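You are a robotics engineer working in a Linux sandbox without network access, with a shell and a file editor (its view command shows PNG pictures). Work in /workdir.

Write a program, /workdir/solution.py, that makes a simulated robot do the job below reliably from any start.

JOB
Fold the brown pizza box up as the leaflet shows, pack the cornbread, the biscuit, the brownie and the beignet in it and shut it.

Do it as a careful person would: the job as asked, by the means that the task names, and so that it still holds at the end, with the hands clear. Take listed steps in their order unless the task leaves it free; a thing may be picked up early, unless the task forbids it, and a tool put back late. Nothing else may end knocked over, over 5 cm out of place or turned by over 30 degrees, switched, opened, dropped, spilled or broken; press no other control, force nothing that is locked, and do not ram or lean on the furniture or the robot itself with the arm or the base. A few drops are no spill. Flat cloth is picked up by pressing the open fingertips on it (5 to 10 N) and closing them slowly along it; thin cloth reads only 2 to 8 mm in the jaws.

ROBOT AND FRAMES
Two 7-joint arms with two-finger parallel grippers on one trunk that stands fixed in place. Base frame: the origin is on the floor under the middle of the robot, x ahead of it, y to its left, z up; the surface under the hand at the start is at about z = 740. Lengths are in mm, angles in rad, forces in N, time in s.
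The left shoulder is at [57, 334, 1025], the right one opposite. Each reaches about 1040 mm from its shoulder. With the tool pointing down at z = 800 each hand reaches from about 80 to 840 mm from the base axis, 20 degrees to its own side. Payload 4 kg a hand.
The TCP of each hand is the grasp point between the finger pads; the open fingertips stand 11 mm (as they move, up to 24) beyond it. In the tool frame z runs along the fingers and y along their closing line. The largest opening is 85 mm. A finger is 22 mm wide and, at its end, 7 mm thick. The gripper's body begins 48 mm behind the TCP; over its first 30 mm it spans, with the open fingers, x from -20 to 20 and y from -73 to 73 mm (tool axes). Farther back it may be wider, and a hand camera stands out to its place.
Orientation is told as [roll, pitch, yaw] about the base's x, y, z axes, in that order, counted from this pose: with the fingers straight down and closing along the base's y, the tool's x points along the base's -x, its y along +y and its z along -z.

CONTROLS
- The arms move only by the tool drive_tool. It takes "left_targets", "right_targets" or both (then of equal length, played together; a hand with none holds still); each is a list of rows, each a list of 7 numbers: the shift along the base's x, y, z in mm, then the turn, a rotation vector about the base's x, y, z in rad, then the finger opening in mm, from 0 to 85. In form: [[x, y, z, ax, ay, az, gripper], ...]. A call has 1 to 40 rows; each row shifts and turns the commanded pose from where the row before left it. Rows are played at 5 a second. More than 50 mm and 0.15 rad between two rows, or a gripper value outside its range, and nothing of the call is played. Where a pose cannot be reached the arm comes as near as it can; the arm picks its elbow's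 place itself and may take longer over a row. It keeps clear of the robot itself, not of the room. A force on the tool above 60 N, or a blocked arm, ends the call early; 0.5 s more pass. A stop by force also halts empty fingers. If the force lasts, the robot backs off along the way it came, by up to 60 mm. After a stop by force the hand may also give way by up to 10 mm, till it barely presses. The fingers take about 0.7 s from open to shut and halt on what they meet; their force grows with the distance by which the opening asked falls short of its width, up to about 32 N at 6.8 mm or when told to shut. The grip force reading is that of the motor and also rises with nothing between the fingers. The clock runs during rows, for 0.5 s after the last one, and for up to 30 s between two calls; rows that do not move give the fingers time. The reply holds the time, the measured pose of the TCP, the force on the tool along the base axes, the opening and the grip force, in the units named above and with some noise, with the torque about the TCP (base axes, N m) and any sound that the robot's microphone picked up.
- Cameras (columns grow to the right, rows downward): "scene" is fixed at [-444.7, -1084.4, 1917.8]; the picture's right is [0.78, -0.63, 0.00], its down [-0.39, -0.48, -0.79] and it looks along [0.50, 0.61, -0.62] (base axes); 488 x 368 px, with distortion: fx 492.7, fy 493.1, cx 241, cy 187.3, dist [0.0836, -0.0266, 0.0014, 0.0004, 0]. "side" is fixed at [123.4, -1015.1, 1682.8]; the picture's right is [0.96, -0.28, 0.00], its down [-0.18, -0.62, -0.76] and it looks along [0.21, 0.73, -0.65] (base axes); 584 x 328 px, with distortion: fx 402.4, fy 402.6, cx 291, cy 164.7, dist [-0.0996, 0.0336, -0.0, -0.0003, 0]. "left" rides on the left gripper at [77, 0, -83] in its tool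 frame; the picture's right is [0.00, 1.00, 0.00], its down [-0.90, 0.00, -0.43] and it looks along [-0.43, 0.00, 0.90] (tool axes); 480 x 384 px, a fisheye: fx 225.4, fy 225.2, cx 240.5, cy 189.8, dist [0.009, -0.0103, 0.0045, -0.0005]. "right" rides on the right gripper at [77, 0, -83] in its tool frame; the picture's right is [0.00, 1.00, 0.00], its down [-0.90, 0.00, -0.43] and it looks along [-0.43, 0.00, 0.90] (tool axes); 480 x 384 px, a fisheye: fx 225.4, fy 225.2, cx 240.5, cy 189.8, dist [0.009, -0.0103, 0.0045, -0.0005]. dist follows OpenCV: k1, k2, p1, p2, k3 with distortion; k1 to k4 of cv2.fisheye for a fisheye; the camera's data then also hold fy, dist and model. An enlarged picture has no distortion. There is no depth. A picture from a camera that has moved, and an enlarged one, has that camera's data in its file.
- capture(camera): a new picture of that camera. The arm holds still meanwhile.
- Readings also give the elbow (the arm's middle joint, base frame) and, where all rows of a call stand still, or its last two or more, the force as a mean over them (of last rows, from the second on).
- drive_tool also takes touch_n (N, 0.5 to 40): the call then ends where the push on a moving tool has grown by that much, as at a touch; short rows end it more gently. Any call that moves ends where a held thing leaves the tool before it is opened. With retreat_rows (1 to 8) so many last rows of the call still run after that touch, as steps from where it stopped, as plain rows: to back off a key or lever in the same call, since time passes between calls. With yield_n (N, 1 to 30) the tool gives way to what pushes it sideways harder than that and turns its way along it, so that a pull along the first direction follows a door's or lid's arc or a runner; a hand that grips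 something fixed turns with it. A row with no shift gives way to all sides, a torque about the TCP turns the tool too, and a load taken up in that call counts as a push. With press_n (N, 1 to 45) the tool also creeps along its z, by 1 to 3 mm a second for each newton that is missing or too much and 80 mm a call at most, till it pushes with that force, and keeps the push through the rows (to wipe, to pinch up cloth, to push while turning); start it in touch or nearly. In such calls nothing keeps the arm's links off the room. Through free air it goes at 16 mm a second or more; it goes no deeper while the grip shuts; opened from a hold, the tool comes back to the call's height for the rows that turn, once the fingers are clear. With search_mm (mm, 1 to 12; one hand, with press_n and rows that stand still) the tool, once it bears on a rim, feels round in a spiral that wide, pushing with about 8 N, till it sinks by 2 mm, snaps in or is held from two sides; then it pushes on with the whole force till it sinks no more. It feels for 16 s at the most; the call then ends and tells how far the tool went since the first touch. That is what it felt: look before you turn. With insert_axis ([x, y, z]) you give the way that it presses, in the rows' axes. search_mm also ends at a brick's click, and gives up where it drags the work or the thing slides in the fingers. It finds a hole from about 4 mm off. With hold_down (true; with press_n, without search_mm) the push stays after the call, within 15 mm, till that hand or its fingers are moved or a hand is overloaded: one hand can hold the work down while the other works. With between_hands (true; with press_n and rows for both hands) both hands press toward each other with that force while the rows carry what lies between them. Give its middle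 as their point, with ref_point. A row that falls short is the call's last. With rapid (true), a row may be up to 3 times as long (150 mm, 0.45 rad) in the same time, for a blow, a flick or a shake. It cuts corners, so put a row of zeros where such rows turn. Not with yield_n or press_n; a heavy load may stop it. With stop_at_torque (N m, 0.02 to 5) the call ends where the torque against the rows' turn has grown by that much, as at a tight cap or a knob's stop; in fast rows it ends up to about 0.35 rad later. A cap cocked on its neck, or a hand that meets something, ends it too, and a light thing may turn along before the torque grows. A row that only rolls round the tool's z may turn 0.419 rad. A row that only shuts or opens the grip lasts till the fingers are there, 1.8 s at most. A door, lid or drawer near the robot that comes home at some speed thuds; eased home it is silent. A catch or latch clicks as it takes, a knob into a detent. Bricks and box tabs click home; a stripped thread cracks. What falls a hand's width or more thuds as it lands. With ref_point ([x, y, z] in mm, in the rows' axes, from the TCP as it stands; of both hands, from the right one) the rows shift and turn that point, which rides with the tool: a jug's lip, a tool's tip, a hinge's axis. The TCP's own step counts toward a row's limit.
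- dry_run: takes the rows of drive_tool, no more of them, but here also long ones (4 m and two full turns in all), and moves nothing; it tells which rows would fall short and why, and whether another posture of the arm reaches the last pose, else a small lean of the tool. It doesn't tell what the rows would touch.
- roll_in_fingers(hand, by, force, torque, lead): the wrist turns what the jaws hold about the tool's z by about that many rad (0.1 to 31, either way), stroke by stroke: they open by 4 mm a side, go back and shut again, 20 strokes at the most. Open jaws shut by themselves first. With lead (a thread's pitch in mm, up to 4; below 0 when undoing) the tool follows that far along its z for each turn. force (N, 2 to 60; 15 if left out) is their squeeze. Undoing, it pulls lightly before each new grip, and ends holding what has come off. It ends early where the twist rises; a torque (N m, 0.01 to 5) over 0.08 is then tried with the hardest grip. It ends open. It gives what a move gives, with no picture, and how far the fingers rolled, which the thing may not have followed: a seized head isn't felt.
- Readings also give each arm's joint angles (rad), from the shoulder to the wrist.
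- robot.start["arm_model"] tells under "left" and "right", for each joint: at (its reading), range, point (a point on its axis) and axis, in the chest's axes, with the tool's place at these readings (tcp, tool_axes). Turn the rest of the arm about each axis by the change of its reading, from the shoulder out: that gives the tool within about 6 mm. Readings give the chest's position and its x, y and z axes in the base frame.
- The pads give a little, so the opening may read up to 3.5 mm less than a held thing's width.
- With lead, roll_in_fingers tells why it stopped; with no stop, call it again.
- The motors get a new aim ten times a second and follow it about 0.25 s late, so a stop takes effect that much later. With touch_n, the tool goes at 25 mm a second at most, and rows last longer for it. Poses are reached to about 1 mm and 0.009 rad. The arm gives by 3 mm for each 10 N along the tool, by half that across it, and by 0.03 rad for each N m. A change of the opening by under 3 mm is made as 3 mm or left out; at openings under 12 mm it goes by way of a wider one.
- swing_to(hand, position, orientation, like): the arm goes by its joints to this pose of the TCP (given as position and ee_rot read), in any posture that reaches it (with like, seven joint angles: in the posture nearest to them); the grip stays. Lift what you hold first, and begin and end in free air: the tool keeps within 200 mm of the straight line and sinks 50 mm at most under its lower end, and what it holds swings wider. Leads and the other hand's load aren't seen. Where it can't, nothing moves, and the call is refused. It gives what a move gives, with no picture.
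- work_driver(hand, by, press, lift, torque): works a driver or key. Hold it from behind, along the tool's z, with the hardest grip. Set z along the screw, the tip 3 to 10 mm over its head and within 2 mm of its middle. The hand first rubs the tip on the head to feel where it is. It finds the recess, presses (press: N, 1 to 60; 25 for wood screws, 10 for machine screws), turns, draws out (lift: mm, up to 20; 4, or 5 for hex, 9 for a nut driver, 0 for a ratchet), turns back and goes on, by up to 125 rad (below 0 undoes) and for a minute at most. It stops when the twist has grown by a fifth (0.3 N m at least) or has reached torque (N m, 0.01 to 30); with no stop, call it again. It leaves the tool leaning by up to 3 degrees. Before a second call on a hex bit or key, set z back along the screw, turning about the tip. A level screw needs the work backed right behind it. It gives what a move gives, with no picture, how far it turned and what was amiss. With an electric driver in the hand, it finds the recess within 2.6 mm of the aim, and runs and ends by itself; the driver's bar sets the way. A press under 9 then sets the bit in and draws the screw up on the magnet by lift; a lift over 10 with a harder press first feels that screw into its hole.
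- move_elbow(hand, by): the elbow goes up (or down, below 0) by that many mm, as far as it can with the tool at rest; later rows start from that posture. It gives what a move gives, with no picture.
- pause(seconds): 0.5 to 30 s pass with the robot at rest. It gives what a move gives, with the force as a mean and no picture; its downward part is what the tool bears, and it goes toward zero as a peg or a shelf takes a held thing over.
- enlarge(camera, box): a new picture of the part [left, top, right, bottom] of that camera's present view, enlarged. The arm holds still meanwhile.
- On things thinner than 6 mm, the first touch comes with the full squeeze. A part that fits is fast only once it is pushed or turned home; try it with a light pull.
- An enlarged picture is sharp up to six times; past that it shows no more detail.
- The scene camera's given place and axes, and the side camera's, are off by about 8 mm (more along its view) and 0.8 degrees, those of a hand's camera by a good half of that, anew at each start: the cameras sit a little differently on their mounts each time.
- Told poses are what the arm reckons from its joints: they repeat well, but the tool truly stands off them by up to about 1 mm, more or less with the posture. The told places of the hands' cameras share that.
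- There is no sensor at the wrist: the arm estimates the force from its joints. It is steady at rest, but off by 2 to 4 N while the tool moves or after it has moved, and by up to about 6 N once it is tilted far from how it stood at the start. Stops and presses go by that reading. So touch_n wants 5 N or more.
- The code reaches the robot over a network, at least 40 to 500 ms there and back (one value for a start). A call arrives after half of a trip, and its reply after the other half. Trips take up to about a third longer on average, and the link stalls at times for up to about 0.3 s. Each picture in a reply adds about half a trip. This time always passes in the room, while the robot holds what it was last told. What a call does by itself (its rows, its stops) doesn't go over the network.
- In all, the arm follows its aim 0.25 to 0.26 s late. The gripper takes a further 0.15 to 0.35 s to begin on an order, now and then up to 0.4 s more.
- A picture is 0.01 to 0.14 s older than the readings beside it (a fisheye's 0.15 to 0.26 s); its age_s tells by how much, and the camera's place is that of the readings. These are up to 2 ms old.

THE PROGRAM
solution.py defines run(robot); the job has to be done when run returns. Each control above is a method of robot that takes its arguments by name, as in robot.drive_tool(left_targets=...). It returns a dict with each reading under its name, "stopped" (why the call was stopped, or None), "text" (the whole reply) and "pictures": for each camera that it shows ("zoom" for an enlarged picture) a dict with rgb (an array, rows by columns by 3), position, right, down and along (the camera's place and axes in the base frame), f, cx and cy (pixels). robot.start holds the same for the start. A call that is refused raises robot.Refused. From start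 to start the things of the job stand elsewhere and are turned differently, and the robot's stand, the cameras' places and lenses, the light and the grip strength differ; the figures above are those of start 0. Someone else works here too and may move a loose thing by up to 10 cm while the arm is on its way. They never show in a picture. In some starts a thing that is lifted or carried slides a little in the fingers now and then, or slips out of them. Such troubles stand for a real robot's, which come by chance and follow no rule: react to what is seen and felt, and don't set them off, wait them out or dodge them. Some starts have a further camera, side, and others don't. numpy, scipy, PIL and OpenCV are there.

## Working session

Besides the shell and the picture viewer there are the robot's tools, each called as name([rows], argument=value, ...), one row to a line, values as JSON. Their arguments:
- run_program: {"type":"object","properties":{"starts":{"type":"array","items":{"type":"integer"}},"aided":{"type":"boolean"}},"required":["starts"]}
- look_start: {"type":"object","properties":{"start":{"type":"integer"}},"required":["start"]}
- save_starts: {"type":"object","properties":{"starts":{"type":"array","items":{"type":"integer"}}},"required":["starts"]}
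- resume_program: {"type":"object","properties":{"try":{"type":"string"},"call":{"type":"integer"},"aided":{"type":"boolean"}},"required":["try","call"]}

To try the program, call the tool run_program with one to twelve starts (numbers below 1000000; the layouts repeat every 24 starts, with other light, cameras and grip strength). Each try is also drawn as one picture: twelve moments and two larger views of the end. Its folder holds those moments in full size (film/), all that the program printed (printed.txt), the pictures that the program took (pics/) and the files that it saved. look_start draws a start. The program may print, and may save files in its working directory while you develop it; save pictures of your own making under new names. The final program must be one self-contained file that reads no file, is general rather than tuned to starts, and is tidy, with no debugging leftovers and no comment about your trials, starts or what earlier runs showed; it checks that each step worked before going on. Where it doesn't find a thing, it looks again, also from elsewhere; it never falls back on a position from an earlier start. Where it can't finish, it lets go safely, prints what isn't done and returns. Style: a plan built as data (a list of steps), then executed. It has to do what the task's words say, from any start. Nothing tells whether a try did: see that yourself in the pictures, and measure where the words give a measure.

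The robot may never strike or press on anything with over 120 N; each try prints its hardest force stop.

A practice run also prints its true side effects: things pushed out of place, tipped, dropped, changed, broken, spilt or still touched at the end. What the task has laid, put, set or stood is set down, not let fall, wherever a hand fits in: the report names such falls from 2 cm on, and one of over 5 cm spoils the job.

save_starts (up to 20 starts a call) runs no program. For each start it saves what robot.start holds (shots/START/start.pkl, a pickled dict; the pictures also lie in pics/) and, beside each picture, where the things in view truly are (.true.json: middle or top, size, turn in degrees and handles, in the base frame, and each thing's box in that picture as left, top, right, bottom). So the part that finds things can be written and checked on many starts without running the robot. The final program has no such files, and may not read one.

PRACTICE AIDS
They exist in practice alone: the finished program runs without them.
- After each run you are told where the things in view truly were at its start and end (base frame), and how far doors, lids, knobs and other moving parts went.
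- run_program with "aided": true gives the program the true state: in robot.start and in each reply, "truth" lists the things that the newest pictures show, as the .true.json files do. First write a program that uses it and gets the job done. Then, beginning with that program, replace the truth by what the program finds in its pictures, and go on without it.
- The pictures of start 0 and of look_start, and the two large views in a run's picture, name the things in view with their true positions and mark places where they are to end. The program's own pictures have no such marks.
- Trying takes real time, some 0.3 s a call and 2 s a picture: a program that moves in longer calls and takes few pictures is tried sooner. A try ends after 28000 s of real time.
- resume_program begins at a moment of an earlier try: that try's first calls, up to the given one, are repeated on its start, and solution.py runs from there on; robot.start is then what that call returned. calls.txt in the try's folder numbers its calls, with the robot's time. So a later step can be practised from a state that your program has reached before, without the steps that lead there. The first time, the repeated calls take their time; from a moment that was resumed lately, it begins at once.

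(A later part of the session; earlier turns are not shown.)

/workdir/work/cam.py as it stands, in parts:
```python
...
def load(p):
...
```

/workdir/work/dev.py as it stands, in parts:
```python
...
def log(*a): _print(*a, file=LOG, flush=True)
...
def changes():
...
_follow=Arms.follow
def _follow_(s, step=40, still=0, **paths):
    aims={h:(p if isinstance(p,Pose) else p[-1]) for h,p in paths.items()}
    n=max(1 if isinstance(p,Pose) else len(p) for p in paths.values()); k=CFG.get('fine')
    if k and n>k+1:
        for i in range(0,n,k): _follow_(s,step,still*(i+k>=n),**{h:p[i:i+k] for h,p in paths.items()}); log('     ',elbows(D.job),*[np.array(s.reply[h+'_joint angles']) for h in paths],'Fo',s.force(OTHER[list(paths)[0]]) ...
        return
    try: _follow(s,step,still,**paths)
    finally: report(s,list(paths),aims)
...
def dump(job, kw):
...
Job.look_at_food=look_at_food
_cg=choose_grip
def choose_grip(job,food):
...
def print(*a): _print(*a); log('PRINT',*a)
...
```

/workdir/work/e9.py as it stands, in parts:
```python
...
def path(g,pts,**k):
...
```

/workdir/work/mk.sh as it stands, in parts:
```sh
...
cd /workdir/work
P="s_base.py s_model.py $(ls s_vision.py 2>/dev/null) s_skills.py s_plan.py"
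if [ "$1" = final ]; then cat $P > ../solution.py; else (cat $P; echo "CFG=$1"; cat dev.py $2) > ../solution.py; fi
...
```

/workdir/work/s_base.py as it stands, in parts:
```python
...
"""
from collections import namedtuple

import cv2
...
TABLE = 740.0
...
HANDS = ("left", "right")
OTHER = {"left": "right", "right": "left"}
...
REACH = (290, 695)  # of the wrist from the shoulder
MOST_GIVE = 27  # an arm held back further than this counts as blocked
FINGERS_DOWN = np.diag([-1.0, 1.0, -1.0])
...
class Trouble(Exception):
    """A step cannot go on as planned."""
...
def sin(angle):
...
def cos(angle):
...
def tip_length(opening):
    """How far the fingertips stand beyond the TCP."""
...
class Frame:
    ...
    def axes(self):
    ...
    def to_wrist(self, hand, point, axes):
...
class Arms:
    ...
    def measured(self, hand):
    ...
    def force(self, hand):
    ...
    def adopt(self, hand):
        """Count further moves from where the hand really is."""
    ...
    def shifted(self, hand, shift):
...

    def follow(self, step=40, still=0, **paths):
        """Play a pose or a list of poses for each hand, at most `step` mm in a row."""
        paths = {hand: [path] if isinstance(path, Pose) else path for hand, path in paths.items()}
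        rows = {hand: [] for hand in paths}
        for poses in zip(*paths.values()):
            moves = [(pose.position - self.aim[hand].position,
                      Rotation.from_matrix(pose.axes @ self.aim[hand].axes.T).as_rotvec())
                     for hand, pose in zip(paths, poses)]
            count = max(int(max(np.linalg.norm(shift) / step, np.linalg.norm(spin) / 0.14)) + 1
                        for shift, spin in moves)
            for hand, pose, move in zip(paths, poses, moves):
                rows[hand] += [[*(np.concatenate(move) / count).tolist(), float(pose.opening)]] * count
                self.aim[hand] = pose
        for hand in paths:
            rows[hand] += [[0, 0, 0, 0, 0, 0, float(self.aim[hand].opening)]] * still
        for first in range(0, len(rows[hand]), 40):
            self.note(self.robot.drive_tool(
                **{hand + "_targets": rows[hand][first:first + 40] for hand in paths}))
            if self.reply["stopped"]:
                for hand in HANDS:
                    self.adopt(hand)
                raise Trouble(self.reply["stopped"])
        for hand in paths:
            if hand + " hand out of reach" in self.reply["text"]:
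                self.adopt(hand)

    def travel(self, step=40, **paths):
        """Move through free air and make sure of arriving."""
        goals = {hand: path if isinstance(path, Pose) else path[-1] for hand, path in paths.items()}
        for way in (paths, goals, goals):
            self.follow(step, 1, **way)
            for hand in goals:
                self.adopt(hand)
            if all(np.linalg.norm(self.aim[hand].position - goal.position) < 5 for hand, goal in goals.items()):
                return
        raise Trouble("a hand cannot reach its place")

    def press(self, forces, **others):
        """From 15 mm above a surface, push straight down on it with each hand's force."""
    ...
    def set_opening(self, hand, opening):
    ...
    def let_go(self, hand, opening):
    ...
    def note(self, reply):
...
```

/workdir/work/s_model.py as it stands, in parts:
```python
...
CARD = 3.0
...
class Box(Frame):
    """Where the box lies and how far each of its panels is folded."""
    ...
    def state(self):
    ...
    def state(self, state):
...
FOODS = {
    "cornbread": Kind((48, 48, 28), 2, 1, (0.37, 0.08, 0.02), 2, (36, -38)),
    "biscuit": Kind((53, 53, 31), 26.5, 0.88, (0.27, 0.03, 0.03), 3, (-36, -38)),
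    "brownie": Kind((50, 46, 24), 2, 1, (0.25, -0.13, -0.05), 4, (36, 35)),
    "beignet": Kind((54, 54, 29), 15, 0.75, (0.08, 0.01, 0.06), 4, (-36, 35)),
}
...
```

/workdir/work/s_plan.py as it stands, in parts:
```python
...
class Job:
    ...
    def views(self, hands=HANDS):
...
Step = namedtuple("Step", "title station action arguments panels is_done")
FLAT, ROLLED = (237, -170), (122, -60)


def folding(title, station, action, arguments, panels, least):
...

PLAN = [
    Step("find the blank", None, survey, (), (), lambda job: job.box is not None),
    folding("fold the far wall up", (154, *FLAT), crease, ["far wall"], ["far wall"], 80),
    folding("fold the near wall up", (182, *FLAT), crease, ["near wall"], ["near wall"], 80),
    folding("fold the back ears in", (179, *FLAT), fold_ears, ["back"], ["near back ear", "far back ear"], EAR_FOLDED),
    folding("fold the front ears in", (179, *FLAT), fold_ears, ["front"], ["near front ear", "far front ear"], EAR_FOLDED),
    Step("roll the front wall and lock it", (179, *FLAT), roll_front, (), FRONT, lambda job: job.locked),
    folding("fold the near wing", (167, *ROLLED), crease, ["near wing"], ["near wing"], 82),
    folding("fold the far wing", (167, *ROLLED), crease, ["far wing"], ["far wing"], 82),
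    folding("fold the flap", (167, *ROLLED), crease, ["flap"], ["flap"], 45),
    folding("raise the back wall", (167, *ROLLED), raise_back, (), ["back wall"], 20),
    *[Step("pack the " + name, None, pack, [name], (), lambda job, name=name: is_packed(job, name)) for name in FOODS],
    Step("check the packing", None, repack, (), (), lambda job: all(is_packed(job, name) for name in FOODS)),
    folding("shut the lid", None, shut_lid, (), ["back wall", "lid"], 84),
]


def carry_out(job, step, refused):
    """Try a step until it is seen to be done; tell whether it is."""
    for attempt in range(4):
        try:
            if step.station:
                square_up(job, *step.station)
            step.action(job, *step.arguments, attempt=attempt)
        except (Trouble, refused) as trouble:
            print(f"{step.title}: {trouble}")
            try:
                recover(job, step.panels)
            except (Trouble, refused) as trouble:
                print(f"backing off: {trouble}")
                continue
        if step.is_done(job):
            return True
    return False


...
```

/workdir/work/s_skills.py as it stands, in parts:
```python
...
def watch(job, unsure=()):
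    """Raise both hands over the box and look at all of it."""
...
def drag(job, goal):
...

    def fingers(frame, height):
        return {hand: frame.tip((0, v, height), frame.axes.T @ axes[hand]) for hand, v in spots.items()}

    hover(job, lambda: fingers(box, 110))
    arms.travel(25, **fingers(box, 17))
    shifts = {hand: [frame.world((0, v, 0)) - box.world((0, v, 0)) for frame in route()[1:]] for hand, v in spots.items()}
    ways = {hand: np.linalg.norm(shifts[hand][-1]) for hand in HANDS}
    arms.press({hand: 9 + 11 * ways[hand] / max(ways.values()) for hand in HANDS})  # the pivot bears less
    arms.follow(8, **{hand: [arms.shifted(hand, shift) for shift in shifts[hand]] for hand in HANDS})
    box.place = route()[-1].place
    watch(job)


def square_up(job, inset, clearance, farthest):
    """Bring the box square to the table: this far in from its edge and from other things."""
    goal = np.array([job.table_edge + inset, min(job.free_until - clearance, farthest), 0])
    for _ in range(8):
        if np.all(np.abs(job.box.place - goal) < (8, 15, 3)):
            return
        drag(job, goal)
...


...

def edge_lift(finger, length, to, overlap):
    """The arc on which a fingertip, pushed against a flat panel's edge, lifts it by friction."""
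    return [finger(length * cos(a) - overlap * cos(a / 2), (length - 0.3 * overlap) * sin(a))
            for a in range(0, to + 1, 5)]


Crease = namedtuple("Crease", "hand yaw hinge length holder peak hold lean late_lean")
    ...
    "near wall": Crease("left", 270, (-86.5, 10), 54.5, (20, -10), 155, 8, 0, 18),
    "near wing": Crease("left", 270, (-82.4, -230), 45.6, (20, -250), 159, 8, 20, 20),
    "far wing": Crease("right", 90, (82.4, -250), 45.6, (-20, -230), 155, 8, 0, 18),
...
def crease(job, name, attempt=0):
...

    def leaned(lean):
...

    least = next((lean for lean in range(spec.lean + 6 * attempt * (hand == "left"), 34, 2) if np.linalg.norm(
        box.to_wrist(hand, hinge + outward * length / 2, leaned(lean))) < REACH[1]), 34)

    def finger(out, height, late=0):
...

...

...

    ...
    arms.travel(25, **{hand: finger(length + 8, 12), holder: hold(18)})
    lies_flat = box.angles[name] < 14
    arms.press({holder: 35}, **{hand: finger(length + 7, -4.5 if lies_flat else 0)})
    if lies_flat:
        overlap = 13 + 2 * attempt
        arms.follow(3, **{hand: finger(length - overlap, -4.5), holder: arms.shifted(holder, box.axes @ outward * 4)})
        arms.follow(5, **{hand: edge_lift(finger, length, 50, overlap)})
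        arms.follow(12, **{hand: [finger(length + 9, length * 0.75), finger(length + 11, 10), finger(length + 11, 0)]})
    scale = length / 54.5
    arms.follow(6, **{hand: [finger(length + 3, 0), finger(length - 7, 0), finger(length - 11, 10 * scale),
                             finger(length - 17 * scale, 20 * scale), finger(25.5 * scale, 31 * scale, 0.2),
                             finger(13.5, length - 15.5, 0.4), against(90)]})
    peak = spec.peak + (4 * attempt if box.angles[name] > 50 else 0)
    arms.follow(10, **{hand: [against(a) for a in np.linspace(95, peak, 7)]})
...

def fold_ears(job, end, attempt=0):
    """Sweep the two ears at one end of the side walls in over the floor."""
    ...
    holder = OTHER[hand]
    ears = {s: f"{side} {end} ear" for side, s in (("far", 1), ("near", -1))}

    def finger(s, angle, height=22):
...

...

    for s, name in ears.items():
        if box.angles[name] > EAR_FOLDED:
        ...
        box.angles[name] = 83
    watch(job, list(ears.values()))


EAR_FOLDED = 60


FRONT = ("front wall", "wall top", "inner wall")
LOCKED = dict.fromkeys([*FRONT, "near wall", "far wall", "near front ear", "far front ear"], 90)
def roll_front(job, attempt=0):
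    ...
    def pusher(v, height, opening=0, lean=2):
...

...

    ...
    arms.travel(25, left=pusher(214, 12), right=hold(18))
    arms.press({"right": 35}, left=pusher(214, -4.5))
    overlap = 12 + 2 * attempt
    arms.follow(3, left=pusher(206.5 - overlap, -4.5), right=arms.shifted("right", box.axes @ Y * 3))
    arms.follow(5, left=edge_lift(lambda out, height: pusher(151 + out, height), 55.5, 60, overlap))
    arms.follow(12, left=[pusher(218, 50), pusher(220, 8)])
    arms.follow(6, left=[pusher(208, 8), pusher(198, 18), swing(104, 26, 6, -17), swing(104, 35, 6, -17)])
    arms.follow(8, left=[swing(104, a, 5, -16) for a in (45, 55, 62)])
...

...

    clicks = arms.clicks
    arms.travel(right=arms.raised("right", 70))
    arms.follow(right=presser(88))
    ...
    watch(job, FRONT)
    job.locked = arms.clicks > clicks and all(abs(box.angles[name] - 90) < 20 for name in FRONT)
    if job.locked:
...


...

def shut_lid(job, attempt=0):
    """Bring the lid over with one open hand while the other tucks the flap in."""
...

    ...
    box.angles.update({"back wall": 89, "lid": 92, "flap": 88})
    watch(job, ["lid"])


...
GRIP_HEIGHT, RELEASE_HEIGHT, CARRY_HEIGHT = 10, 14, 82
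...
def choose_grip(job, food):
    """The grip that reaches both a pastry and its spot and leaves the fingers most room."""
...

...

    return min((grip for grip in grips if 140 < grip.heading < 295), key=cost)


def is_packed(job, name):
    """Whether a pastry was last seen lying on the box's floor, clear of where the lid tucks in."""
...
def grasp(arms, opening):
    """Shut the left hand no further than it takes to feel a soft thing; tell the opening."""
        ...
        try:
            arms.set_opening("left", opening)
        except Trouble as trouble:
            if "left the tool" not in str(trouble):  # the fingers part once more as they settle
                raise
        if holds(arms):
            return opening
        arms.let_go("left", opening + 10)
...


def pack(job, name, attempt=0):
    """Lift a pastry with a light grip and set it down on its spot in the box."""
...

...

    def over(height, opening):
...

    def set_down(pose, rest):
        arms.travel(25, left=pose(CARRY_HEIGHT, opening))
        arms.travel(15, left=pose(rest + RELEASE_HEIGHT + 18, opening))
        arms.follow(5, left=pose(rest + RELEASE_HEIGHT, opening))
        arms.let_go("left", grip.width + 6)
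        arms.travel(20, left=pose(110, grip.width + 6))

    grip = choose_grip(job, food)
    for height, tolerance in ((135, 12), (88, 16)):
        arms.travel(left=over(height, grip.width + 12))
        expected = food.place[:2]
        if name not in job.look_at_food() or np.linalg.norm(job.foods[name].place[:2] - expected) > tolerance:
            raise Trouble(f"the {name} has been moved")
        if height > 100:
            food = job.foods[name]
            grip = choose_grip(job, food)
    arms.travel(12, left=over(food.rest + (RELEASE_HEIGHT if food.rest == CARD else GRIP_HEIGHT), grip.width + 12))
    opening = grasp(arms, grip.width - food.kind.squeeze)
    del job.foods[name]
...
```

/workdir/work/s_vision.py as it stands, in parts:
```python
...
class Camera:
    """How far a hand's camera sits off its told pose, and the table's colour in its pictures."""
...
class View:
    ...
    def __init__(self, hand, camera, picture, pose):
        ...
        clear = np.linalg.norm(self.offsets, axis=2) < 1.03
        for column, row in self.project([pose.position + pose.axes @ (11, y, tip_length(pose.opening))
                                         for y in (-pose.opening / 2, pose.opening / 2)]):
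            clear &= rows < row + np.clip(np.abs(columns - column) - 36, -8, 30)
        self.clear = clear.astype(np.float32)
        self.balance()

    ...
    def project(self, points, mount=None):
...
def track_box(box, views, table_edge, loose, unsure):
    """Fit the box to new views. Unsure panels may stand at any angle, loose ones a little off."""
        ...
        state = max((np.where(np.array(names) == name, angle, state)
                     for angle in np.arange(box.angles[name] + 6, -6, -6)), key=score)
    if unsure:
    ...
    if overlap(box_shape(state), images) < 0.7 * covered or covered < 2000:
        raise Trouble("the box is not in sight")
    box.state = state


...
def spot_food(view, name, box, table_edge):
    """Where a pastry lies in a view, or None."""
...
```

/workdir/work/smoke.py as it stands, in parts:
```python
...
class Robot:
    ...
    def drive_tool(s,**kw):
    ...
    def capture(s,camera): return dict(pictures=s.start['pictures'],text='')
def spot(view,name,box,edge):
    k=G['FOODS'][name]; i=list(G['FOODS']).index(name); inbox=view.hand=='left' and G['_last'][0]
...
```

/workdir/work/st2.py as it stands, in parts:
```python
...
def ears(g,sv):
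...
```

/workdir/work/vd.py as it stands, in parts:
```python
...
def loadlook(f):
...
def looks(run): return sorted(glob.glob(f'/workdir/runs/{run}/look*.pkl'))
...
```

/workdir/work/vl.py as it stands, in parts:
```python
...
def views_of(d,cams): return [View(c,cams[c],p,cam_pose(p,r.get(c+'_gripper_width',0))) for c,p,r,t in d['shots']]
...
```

```bash
cd /workdir/runs; for r in 035_start61 035_start63 035_start58 035_start59 030_start48 030_start50 030_start51 035_start60; do awk '/===== 5 /,/===== 6 /' $r/log.txt | grep -A3 -m1 "pre roll_front" | tail -0; awk '/===== 5 /,/===== 6 /' $r/log.txt | grep "  roll_front" | head -3 | cut -c1-170; echo; done; awk '/===== 5 /,/===== 6 /' 035_start60/log.txt | grep -n "LOOK\|PRINT\|stopped" | cut -c1-200
```

```text
 t253  roll_front:865 l[1,210,-1] F[-0,13,9] w0/18 e[1,8,4] r[1,-30,5] F[-8,-5,39] w0/12 e[1,-2,16] | WT0
 t256  roll_front:866 l[1,179,49] F[0,6,6] w0/18 e[1,4,4] | IW50 WT16
 t259  roll_front:867 l[-0,227,8] F[-1,-2,1] w0/18 | IW21 WT3

 t270  roll_front:865 l[2,212,-0] F[-2,16,14] w0/18 e[2,10,4] r[1,-30,4] F[-5,-2,39] w0/13 e[0,-2,14] | WT0
 t273  roll_front:866 l[2,180,49] F[-2,7,10] w0/19 e[2,4,4] | IW57 WT10
 t276  roll_front:867 l[-0,227,8] F[-0,1,0] w0/18 | IW25 WT0

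 t271  roll_front:865 l[2,212,-0] F[-3,15,9] w0/27 e[2,10,4] r[1,-30,4] F[-7,-6,31] w0/27 e[2,-3,15] | WT0
 t274  roll_front:866 l[2,180,49] F[0,6,5] w0/27 e[2,4,4] | IW53 WT14
 t276  roll_front:867 l[1,227,8] F[-0,-1,1] w0/26 | IW23 WT2

 t322  roll_front:865 l[1,211,-1] F[-4,15,9] w0/17 e[1,9,3] r[-0,-31,4] F[-5,-3,34] w0/12 e[3,-3,17] | 
 t326  roll_front:866 l[1,178,49] F[-3,8,7] w0/17 e[1,3,4] | IW52 WT16 box(529,-282,741,0,0)
 t328  roll_front:867 l[-1,227,8] F[-2,1,1] w0/18 | IW22 WT4

 t294  roll_front:854 l[1,211,-0] F[-2,12,11] w0/25 e[1,9,4] r[1,-30,5] F[-6,-3,33] w0/21 e[1,-3,15] | WT0
 t297  roll_front:855 l[1,180,49] F[-3,6,10] w0/25 e[1,5,4] | IW53 WT13
 t300  roll_front:856 l[-1,227,8] F[-2,-1,0] w0/25 | IW23 WT1

 t290  roll_front:854 l[1,211,-1] F[-1,15,11] w0/27 e[1,9,4] r[0,-30,4] F[-3,-5,36] w0/23 e[1,-2,13] | WT0
 t293  roll_front:855 l[1,179,49] F[-1,7,8] w0/26 e[1,4,4] | IW57 WT10
 t296  roll_front:856 l[-1,227,8] F[-0,-0,-0] w0/27 | IW25 WT0

 t270  roll_front:854 l[2,212,-1] F[0,16,12] w0/30 e[2,10,4] r[-1,-30,5] F[-5,-6,33] w0/32 e[1,-2,14] | 
 t274  roll_front:855 l[2,180,49] F[1,7,9] w0/30 e[2,4,4] | IW57 WT11
 t276  roll_front:856 l[0,227,8] F[-0,-0,2] w0/30 | IW25 WT0

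 t268  roll_front:865 l[1,211,-1] F[-3,15,12] w0/29 e[1,9,4] r[0,-30,4] F[-6,-4,34] w0/30 e[1,-3,15] | WT0
 t271  roll_front:866 l[1,179,49] F[-1,10,9] w0/29 e[1,3,4] | IW56 WT11 box(479,-190,741,0,0)
 t273  roll_front:867 l[-0,226,8] F[-1,1,1] w0/29 | IW24 WT1

3:LOOK 19 [ 479.9 -188.5   -0.3] err [ 1.5  0.9 -0. ] lE[331,266,1340] j1 0.3 j7 -0.9 rE[268,-347,1390] j1 -0.1 j7 -1.5 
15: t286  roll_front:874 l[3,71,49] F[-2,6,9] w36/7 e[3,-3,21] | IW98 WT10 box(481,-193,741,0,0) !stopped in row 2 (left hand): the held thing left the tool; the commanded pose is now the measured one
16:PRINT roll the front wall and lock it: stopped in row 2 (left hand): the held thing left the tool; the commanded pose is now the measured one
22:LOOK 20 [ 481.2 -240.7    0.4] err [1.6 0.6 0.1] FR=-73 WT=-0 IW=-0 lE[288,121,1310] j1 0.8 j7 -2.4 rE[216,-368,1414] j1 -0.2 j7 -1.3 
24:LOOK 21 [ 481.2 -240.7    0.4] err [1.5 0.6 0. ] FR=-73 WT=-0 IW=-0 lE[295,80,1268] j1 0.8 j7 -2.5 rE[225,-386,1408] j1 -0.3 j7 -1.2 
36:    raise Trouble(self.reply["stopped"])
37:<run_path>.Trouble: stopped in row 2 (left hand): the held thing left the tool; the commanded pose is now the measured one
```

```bash
cd /workdir/work; cat lifts.py; python3 lifts.py 030 035 | cut -c1-150 | awk 'NR<=200' | grep -v "^$" | sort -k3 | awk '{print}' | head -90
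```

```text
import sys,re,glob
rows=[]
for run in sys.argv[1:]:
  for f in sorted(glob.glob(f'/workdir/runs/{run}*/log.txt')):
    L=open(f).read().split('\n')
    for i,l in enumerate(L):
        if l.startswith('====='): step=l.split()[1]
        m=re.match(r' t\d+  (crease|lift):\d+ (\w)\[(\S+)\] F\[(\S+)\] \S+ e\[(\S+)\] \w\[\S+\] F\[(\S+)\]',l)
        if m and '|' in l:
            n=L[i+1]; F=re.search(r'F\[(\S+)\]',n).group(1); a=re.search(r'(?:nwg|fwg|flap|NW|FW)(\d+)',n)
            rows.append((step,f.split('/')[-2].replace('start',''),m.group(3),'F',m.group(4),'e',m.group(5),'hold',m.group(6).split(',')[2],'->',F,a and a.group(1)))
for r in sorted(rows):
    if r[0] in '26' or r[-1] is None or int(r[-1])<40: print(*r)
6 030_52 -132,-232,2 F -15,5,6 e -14,-2,5 hold 31 -> -11,3,6 49
6 030_54 -133,-231,1 F -11,3,7 e -11,-1,4 hold 33 -> -9,1,4 48
6 035_61 -133,-231,3 F -12,5,10 e -11,-1,5 hold 36 -> -1,-0,1 None
6 030_50 -133,-232,1 F -11,-0,5 e -11,-2,5 hold 33 -> -10,-1,3 47
6 035_59 -133,-232,2 F -15,5,7 e -11,-2,4 hold 34 -> -11,3,3 47
6 035_53 -133,-232,4 F -13,4,11 e -11,-2,6 hold 33 -> -1,1,0 None
6 030_49 -134,-231,3 F -13,1,6 e -11,-1,5 hold 30 -> -10,3,3 49
6 030_55 -134,-232,1 F -10,-1,6 e -12,-2,5 hold 31 -> -10,1,3 47
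6 030_48 -134,-232,1 F -13,2,10 e -12,-2,4 hold 28 -> -11,2,5 46
6 030_51 -134,-232,1 F -14,5,9 e -11,-2,4 hold 32 -> -10,1,6 48
6 035_49 -134,-232,3 F -11,2,6 e -11,-2,5 hold 32 -> -1,-1,-2 None
6 035_63 -134,-232,5 F -11,4,10 e -14,-2,6 hold 35 -> -11,1,5 43
6 035_58 -135,-232,3 F -15,6,8 e -12,-2,5 hold 31 -> -13,2,3 46
6 035_1022 -135,-232,4 F -15,2,10 e -14,-2,5 hold 33 -> -1,-1,1 6
2 035_59 -138,7,1 F -8,1,8 e -2,-3,6 hold 31 -> -2,3,-2 None
2 035_61 -145,8,-1 F -12,2,9 e -10,-2,4 hold 32 -> -10,-0,6 49
2 035_53 -145,8,0 F -14,1,10 e -10,-2,5 hold 32 -> -13,1,5 47
2 035_59 -145,9,-0 F -16,6,9 e -12,-1,3 hold 30 -> -12,6,5 50
2 035_1022 -146,8,-0 F -13,2,11 e -11,-2,4 hold 32 -> -11,2,6 50
2 030_49 -146,8,-1 F -11,2,7 e -11,-2,4 hold 30 -> -9,-2,4 51
2 030_51 -146,8,-1 F -15,1,10 e -11,-2,4 hold 34 -> -11,-0,7 50
2 030_48 -146,8,-1 F -16,1,11 e -11,-2,4 hold 32 -> -13,-2,6 49
2 030_52 -146,8,0 F -11,4,7 e -10,-2,5 hold 37 -> -2,1,-2 None
2 030_54 -146,9,-0 F -10,3,8 e -11,-1,4 hold 34 -> -7,1,4 50
2 030_50 -146,9,-0 F -13,1,7 e -10,-1,4 hold 32 -> -11,2,6 49
2 030_55 -146,9,-0 F -14,2,9 e -11,-1,4 hold 33 -> -10,1,6 51
2 035_63 -147,7,1 F -13,2,8 e -13,-2,5 hold 36 -> -9,2,5 52
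2 035_49 -147,8,-1 F -11,3,7 e -11,-2,4 hold 31 -> -8,0,4 50
2 035_58 -147,8,-1 F -13,2,8 e -11,-2,4 hold 33 -> -14,2,4 50
2 035_60 -147,9,-0 F -15,2,9 e -12,-1,4 hold 34 -> -12,2,7 49
8 030_55 1,-371,-0 F -2,-19,8 e 1,-11,4 hold 36 -> 1,1,1 3
```

```bash
cd /workdir/work; mkdir -p bak; cp s_*.py bak/; python3 - <<'E'
import re
def sub(f,a,b,n=1):
    s=open(f).read(); assert s.count(a)>=1,(f,a); assert n!=1 or s.count(a)==1,(f,a,s.count(a)); open(f,'w').write(s.replace(a,b))
B,S,V,P,M='s_base.py','s_skills.py','s_vision.py','s_plan.py','s_model.py'
# ---- follow
sub(B,'from collections import namedtuple\n','import re\nfrom collections import namedtuple\n')
s=open(B).read(); a=s.index('    def follow('); b=s.index('    def travel(')
s=s[:a]+'''    def follow(self, step=40, still=0, touch=None, **paths):
        """Play a pose or a list of poses for each hand, at most `step` mm in a row."""
        paths = {hand: [path] if isinstance(path, Pose) else path for hand, path in paths.items()}
        rows, legs = {hand: [] for hand in paths}, []
        for leg, poses in enumerate(zip(*paths.values())):
            moves = [(pose.position - self.aim[hand].position,
                      Rotation.from_matrix(pose.axes @ self.aim[hand].axes.T).as_rotvec())
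                     for hand, pose in zip(paths, poses)]
            count = max(int(max(np.linalg.norm(shift) / step, np.linalg.norm(spin) / 0.14)) + 1
                        for shift, spin in moves)
            legs += [leg] * count
            for hand, pose, move in zip(paths, poses, moves):
                rows[hand] += [[*(np.concatenate(move) / count).tolist(), float(pose.opening)]] * count
                self.aim[hand] = pose
        for hand in paths:
            rows[hand] += [[0, 0, 0, 0, 0, 0, float(self.aim[hand].opening)]] * still
        for first in range(0, len(legs) + still, 40):
            targets = {hand + "_targets": rows[hand][first:first + 40] for hand in paths}
            self.note(self.robot.drive_tool(**targets, **({"touch_n": touch} if touch else {})))
            if self.reply["stopped"]:
                whole = {hand: paths.get(hand, [self.aim[hand]] * (leg + 1)) for hand in HANDS}
                for hand in HANDS:
                    self.adopt(hand)
                slip = re.search(r"row (\\d+).*left the tool", self.reply["stopped"])
                if not slip:
                    raise Trouble(self.reply["stopped"])
                # Card that brushes past the jaws is told as a slip too: go on, the next look will tell.
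                leg = legs[min(first + int(slip[1]), len(legs)) - 1]
                return self.follow(step, still, touch, **{hand: path[leg:] for hand, path in whole.items()})
        for hand in paths:
            if hand + " hand out of reach" in self.reply["text"]:
                self.adopt(hand)

'''+s[b:]
open(B,'w').write(s)
# ---- drag, station
sub(S,'9 + 11 * ways[hand]','8 + 10 * ways[hand]')
sub(S,'''def square_up(job, inset, clearance, farthest):
    """Bring the box square to the table: this far in from its edge and from other things."""
    goal = np.array([job.table_edge + inset, min(job.free_until - clearance, farthest), 0])
''','''Station = namedtuple("Station", "inset clearance most_y least_x", defaults=[0])


def square_up(job, station):
    """Bring the box square to the table, `inset` in from its edge and clear of other things."""
    goal = np.array([max(job.table_edge + station.inset, station.least_x),
                     min(job.free_until - station.clearance, station.most_y), 0])
''')
# ---- edge lift
sub(S,'''def edge_lift(finger, length, to, overlap):
    """The arc on which a fingertip, pushed against a flat panel's edge, lifts it by friction."""
    return [finger(length * cos(a) - overlap * cos(a / 2), (length - 0.3 * overlap) * sin(a))
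            for a in range(0, to + 1, 5)]
''','''def lift_edge(job, hand, finger, outward, length, angle):
    """Push a fingertip against a flat panel's edge and lift it by friction, so that it stays ajar.

    finger(out, height) is the pose with the fingertip this far out from the hinge."""
    arms, outward = job.arms, job.box.axes @ outward
    arms.follow(3, **{OTHER[hand]: arms.shifted(OTHER[hand], 3.5 * outward)})
    for overlap in (13, 14, 15, 16):
        arms.follow(5, **{hand: finger(length + 7, -4.5)})
        idle = arms.force(hand)
        arms.follow(3, **{hand: finger(length - overlap, -4.5)})
        arms.follow(5, **{hand: [finger(length * cos(a) - overlap * cos(a / 2), (length - 0.3 * overlap) * sin(a))
                                 for a in range(0, angle + 1, 5)]})
        bears = (arms.force(hand) - idle) @ outward > 4
        arms.follow(12, **{hand: [finger(length + 10, length * sin(angle)), finger(length + 12, 9)]})
        if bears:
            return
''')
sub(S,'"near wing": Crease("left", 270, (-82.4, -230), 45.6, (20, -250), 159, 8, 20, 20)','"near wing": Crease("left", 270, (-82.4, -222), 45.6, (20, -245), 159, 8, 10, 18)')
sub(S,'''range(spec.lean + 6 * attempt * (hand == "left"), 34, 2) if np.linalg.norm(
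        box.to_wrist(hand, hinge + outward * length / 2, leaned(lean))) < REACH[1]), 34)''','''range(spec.lean, 34, 2) if np.linalg.norm(
        box.to_wrist(hand, hinge + outward * length / 2, leaned(lean))) < FULL_STRETCH), 34)''')
sub(B,'MOST_GIVE = 27','FULL_STRETCH = 712\nMOST_GIVE = 27')
sub(S,'''    lies_flat = box.angles[name] < 14
    arms.press({holder: 35}, **{hand: finger(length + 7, -4.5 if lies_flat else 0)})
    if lies_flat:
        overlap = 13 + 2 * attempt
        arms.follow(3, **{hand: finger(length - overlap, -4.5), holder: arms.shifted(holder, box.axes @ outward * 4)})
        arms.follow(5, **{hand: edge_lift(finger, length, 50, overlap)})
        arms.follow(12, **{hand: [finger(length + 9, length * 0.75), finger(length + 11, 10), finger(length + 11, 0)]})
    scale = length / 54.5
    arms.follow(6, **{hand: [finger(length + 3, 0), finger(length - 7, 0), finger(length - 11, 10 * scale),
''','''    arms.press({holder: 35})
    is_creased = box.angles[name] > 60
    if not is_creased:
        lift_edge(job, hand, finger, outward, length, 50)
    scale = length / 54.5
    arms.follow(6, **{hand: [finger(length + 11, 0), finger(length - 7, 0), finger(length - 11, 10 * scale),
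''')
sub(S,'peak = spec.peak + (4 * attempt if box.angles[name] > 50 else 0)','peak = spec.peak + 4 * attempt * is_creased')
sub(S,'''    arms.press({"right": 35}, left=pusher(214, -4.5))
    overlap = 12 + 2 * attempt
    arms.follow(3, left=pusher(206.5 - overlap, -4.5), right=arms.shifted("right", box.axes @ Y * 3))
    arms.follow(5, left=edge_lift(lambda out, height: pusher(151 + out, height), 55.5, 60, overlap))
    arms.follow(12, left=[pusher(218, 50), pusher(220, 8)])
''','''    arms.press({"right": 35})
    lift_edge(job, "left", lambda out, height: pusher(151.5 + out, height), Y, 55.5, 60)
''')
sub(S,'    clicks = arms.clicks\n','')
sub(S,'job.locked = arms.clicks > clicks and all(','job.locked = arms.clicks >= 2 and all(')
sub(S,'''    watch(job, ["lid"])''','''    watch(job, ["lid", "flap", "near wing", "far wing"])''')
# ---- vision
sub(V,'''        for column, row in self.project([pose.position + pose.axes @ (11, y, tip_length(pose.opening))
                                         for y in (-pose.opening / 2, pose.opening / 2)]):
            clear &= rows < row + np.clip(np.abs(columns - column) - 36, -8, 30)
        self.clear = clear.astype(np.float32)
''','''        (left, row), (right, _) = self.project([pose.position + pose.axes @ (11, y, tip_length(pose.opening))
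                                                for y in (-pose.opening / 2, pose.opening / 2)])
        beside_jaws = np.maximum(left - columns, columns - right)
        clear &= rows < row + np.where(beside_jaws < -7, 100, np.clip(beside_jaws - 36, -8, 30))
        self.clear = clear.astype(np.float32)
''')
sub(V,'for angle in np.arange(box.angles[name] + 6, -6, -6)), key=score)','for angle in (box.angles[name], *range(0, 91, 6))), key=score)')
sub(V,'''        raise Trouble("the box is not in sight")
    box.state = state
''','''        raise Trouble("the box is not in sight")
    box.state = np.r_[state[:3], np.maximum(state[3:], 0)]
''')
# ---- food
sub(M,'(0.27, 0.03, 0.03), 3,','(0.27, 0.03, 0.03), 4,')
sub(S,'if 140 < grip.heading < 295)','if 113 < grip.heading < 297)')
sub(S,'''        try:
            arms.set_opening("left", opening)
        except Trouble as trouble:
            if "left the tool" not in str(trouble):  # the fingers part once more as they settle
                raise
''','''        arms.set_opening("left", opening)
''')
s=open(S).read(); a=s.index('    def set_down(pose, rest):'); b=s.index('    opening = grasp(arms')
s=s[:a]+'''    def set_down(pose, rest):
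        arms.travel(25, left=pose(CARRY_HEIGHT, opening))
        arms.follow(4, touch=7, left=pose(rest + RELEASE_HEIGHT + 8, opening))
        arms.follow(4, left=pose(rest + RELEASE_HEIGHT, opening))
        arms.let_go("left", grip.width + 6)
        arms.travel(20, left=pose(110, grip.width + 6))

    grip = choose_grip(job, food)
    arms.travel(left=over(135, grip.width + 12))
    food = job.foods[name] = still_there(job, name, 12)
    grip = choose_grip(job, food)
    arms.travel(25, left=over(100, grip.width + 12))
    arms.travel(25, left=over(food.rest + food.kind.size[2] + 10, grip.width + 12))
    still_there(job, name, 9)
    arms.follow(2, touch=6, left=over(food.rest + (RELEASE_HEIGHT if food.rest == CARD else GRIP_HEIGHT), grip.width + 12))
    still_there(job, name, 12)
'''+s[b:]
s=s.replace('''def pack(job, name, attempt=0):''','''def still_there(job, name, tolerance):
    """A pastry as it is seen now, which has to be about where it was."""
    food = spot_food(job.views(["left"])[0], name, job.box, job.table_edge)
    if food is None or np.linalg.norm(food.origin - job.foods[name].origin) > tolerance:
        raise Trouble(f"the {name} has been moved")
    return food


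def pack(job, name, attempt=0):''')
open(S,'w').write(s)
# ---- plan
sub(P,'square_up(job, *step.station)','square_up(job, step.station)')
s=open(P).read(); a=s.index('PLAN = ['); b=s.index('def carry_out')
s=s[:a]+'''PLAN = [
    Step("find the blank", None, survey, (), (), lambda job: job.box is not None),
    folding("fold the far wall up", Station(154, *FLAT), crease, ["far wall"], ["far wall"], 80),
    folding("fold the near wall up", Station(182, *FLAT, ELBOW_ROOM), crease, ["near wall"], ["near wall"], 80),
    folding("fold the back ears in", Station(179, *FLAT), fold_ears, ["back"], EARS["back"], EAR_FOLDED),
    folding("fold the front ears in", Station(179, *FLAT), fold_ears, ["front"], EARS["front"], EAR_FOLDED),
    Step("roll the front wall and lock it", Station(179, *FLAT), roll_front, (), FRONT, lambda job: job.locked),
    folding("fold the near wing", Station(167, *ROLLED, ELBOW_ROOM), crease, ["near wing"], ["near wing"], 82),
    folding("fold the far wing", Station(167, *ROLLED), crease, ["far wing"], ["far wing"], 82),
    folding("fold the flap", Station(167, *ROLLED), crease, ["flap"], ["flap"], 45),
    folding("raise the back wall", Station(167, *ROLLED), raise_back, (), ["back wall"], 20),
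    *[Step("pack the " + name, None, pack, [name], (), lambda job, name=name: is_packed(job, name)) for name in FOODS],
    Step("check the packing", None, repack, (), (), lambda job: all(is_packed(job, name) for name in FOODS)),
    folding("shut the lid", None, shut_lid, (), LID, 74),
]


'''+s[b:]
s=s.replace('FLAT, ROLLED = (237, -170), (122, -60)\n','FLAT, ROLLED = (237, -170), (122, -60)  # clearance and most_y, before and after the front wall is up\nELBOW_ROOM = 425  # the least x at which the left arm gets to the near side of the box\n')
open(P,'w').write(s)
sub(S,'''    watch(job, ["lid", "flap", "near wing", "far wing"])''','''    watch(job, LID[1:])''')
sub(S,'def shut_lid(job','LID = ("back wall", "lid", "flap", "near wing", "far wing")\n\n\ndef shut_lid(job')
sub(S,'\n\nEAR_FOLDED = 60\n','')
sub(S,'def fold_ears(job','EARS = {end: (f"far {end} ear", f"near {end} ear") for end in ("back", "front")}\nEAR_FOLDED = 60\n\n\ndef fold_ears(job')
sub(S,'''    ears = {s: f"{side} {end} ear" for side, s in (("far", 1), ("near", -1))}\n''','')
sub(S,'for s, name in ears.items():','for s, name in zip((1, -1), EARS[end]):')
sub(S,'watch(job, list(ears.values()))','watch(job, EARS[end])')
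# ---- dev
D='dev.py'
sub(D,'def _follow_(s, step=40, still=0, **paths):','def _follow_(s, step=40, still=0, touch=None, **paths):')
sub(D,'_follow_(s,step,still*(i+k>=n),**','_follow_(s,step,still*(i+k>=n),touch,**')
sub(D,'try: _follow(s,step,still,**paths)','try: _follow(s,step,still,touch,**paths)')
sub(D,'_cg=choose_grip','''_st=still_there
def still_there(job,name,tolerance):
    low=job.arms.measured('left').position[2]<TABLE+100; f=None
    try: f=_st(job,name,tolerance if not(low and CFG.get('lenient')) else 999); return f
    except Trouble:
        if not(low and CFG.get('lenient')): raise
    finally:
        dump(job,dict(still=name)); log('FOOD',D.n,'still',f and (f.place-job.foods[name].place,f.place[:2]-D.now[name]['centre'][:2] if name in D.now else ''),changes())
_cg=choose_grip''')
E
sed -i 's/^def spot(view,name,box,edge):/def spot(view,name,box,edge):/' smoke.py; ./mk.sh "dict(lenient=1)"; python3 smoke.py; grep -n "^import\|^from" ../solution.py
```

```text
The box is folded, packed and shut.
340 calls
7:import re
8:from collections import namedtuple
10:import cv2
11:import numpy as np
12:from scipy.spatial.transform import Rotation
1253:import sys, pickle, traceback, time as _time
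```

```bash
cd /workdir/work; cat > v7.py <<'E'
exec(open('/workdir/work/vl.py').read())
import sys
def redo(run,n,preset,unsure,loose):
    d=loadlook(f'/workdir/runs/{run}/look{n:03d}.pkl'); p=pickle.load(open(f'/workdir/runs/{run}/look{n-1:03d}.pkl','rb')); j=p['job']
    cams={h:Camera() for h in HANDS}
    for h in HANDS: cams[h].mount[:],cams[h].table_colour=j['cams'][h]
    b=Box(); b.state=np.array(j['state']); b.angles.update(preset)
    try: track_box(b,views_of(d,cams),j['table_edge'],loose,unsure)
    except Trouble as e: print(e)
    print(run,n,b.place-d['place'],[(round(b.angles[k]),round(d['truth'][k]['now'])) for k in unsure])
FRONT=("front wall","wall top","inner wall")
redo('035_start60',20,{},FRONT,['near wall','far wall'])
redo('035_start60',20,dict.fromkeys(FRONT,90),FRONT,['near wall','far wall'])
for r in sorted(glob.glob('/workdir/runs/03[05]_*')):
    run=r.split('/')[-1]
    for n,f in enumerate(looks(run),1):
        d=pickle.load(open(f,'rb'))
        if d['kw'].get('unsure')==['lid']: redo(run,n,{"back wall": 89, "lid": 92, "flap": 88},("lid", "flap", "near wing", "far wing"),['near wing','far wing','flap']); break
E
python3 v7.py
```

```text
035_start60 20 [1.55 0.65 0.14] [(59, 51), (7, 2), (1, 53)]
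035_start60 20 [1.74 0.75 0.09] [(45, 51), (82, 2), (90, 53)]
030_start48 58 [0.78 1.08 0.27] [(85, 92), (88, 88), (91, 89), (83, 89)]
030_start50 65 [ 0.61  1.41 -0.01] [(86, 92), (88, 88), (88, 89), (84, 88)]
030_start51 58 [1.39 0.53 0.12] [(86, 94), (88, 86), (90, 90), (84, 88)]
030_start52 75 [ 0.77  0.06 -0.3 ] [(86, 94), (88, 86), (91, 91), (85, 89)]
030_start54 65 [1.   0.17 0.26] [(86, 94), (88, 86), (88, 89), (83, 88)]
030_start55 62 [ 0.69 -0.14  0.2 ] [(87, 94), (88, 86), (89, 90), (84, 89)]
035_start1022 60 [0.32 1.34 0.31] [(83, 94), (88, 86), (79, 90), (83, 88)]
035_start53 60 [-0.17 -1.38 -0.34] [(86, 94), (88, 85), (88, 89), (85, 89)]
035_start58 58 [1.59 1.28 0.09] [(89, 92), (88, 88), (90, 90), (84, 88)]
035_start59 59 [-1.18  0.96  0.52] [(88, 92), (88, 88), (87, 88), (83, 88)]
035_start61 69 [-0.03  1.56 -0.22] [(86, 93), (88, 88), (89, 89), (82, 88)]
035_start63 64 [0.3  0.72 0.25] [(86, 92), (88, 88), (91, 92), (84, 88)]
```

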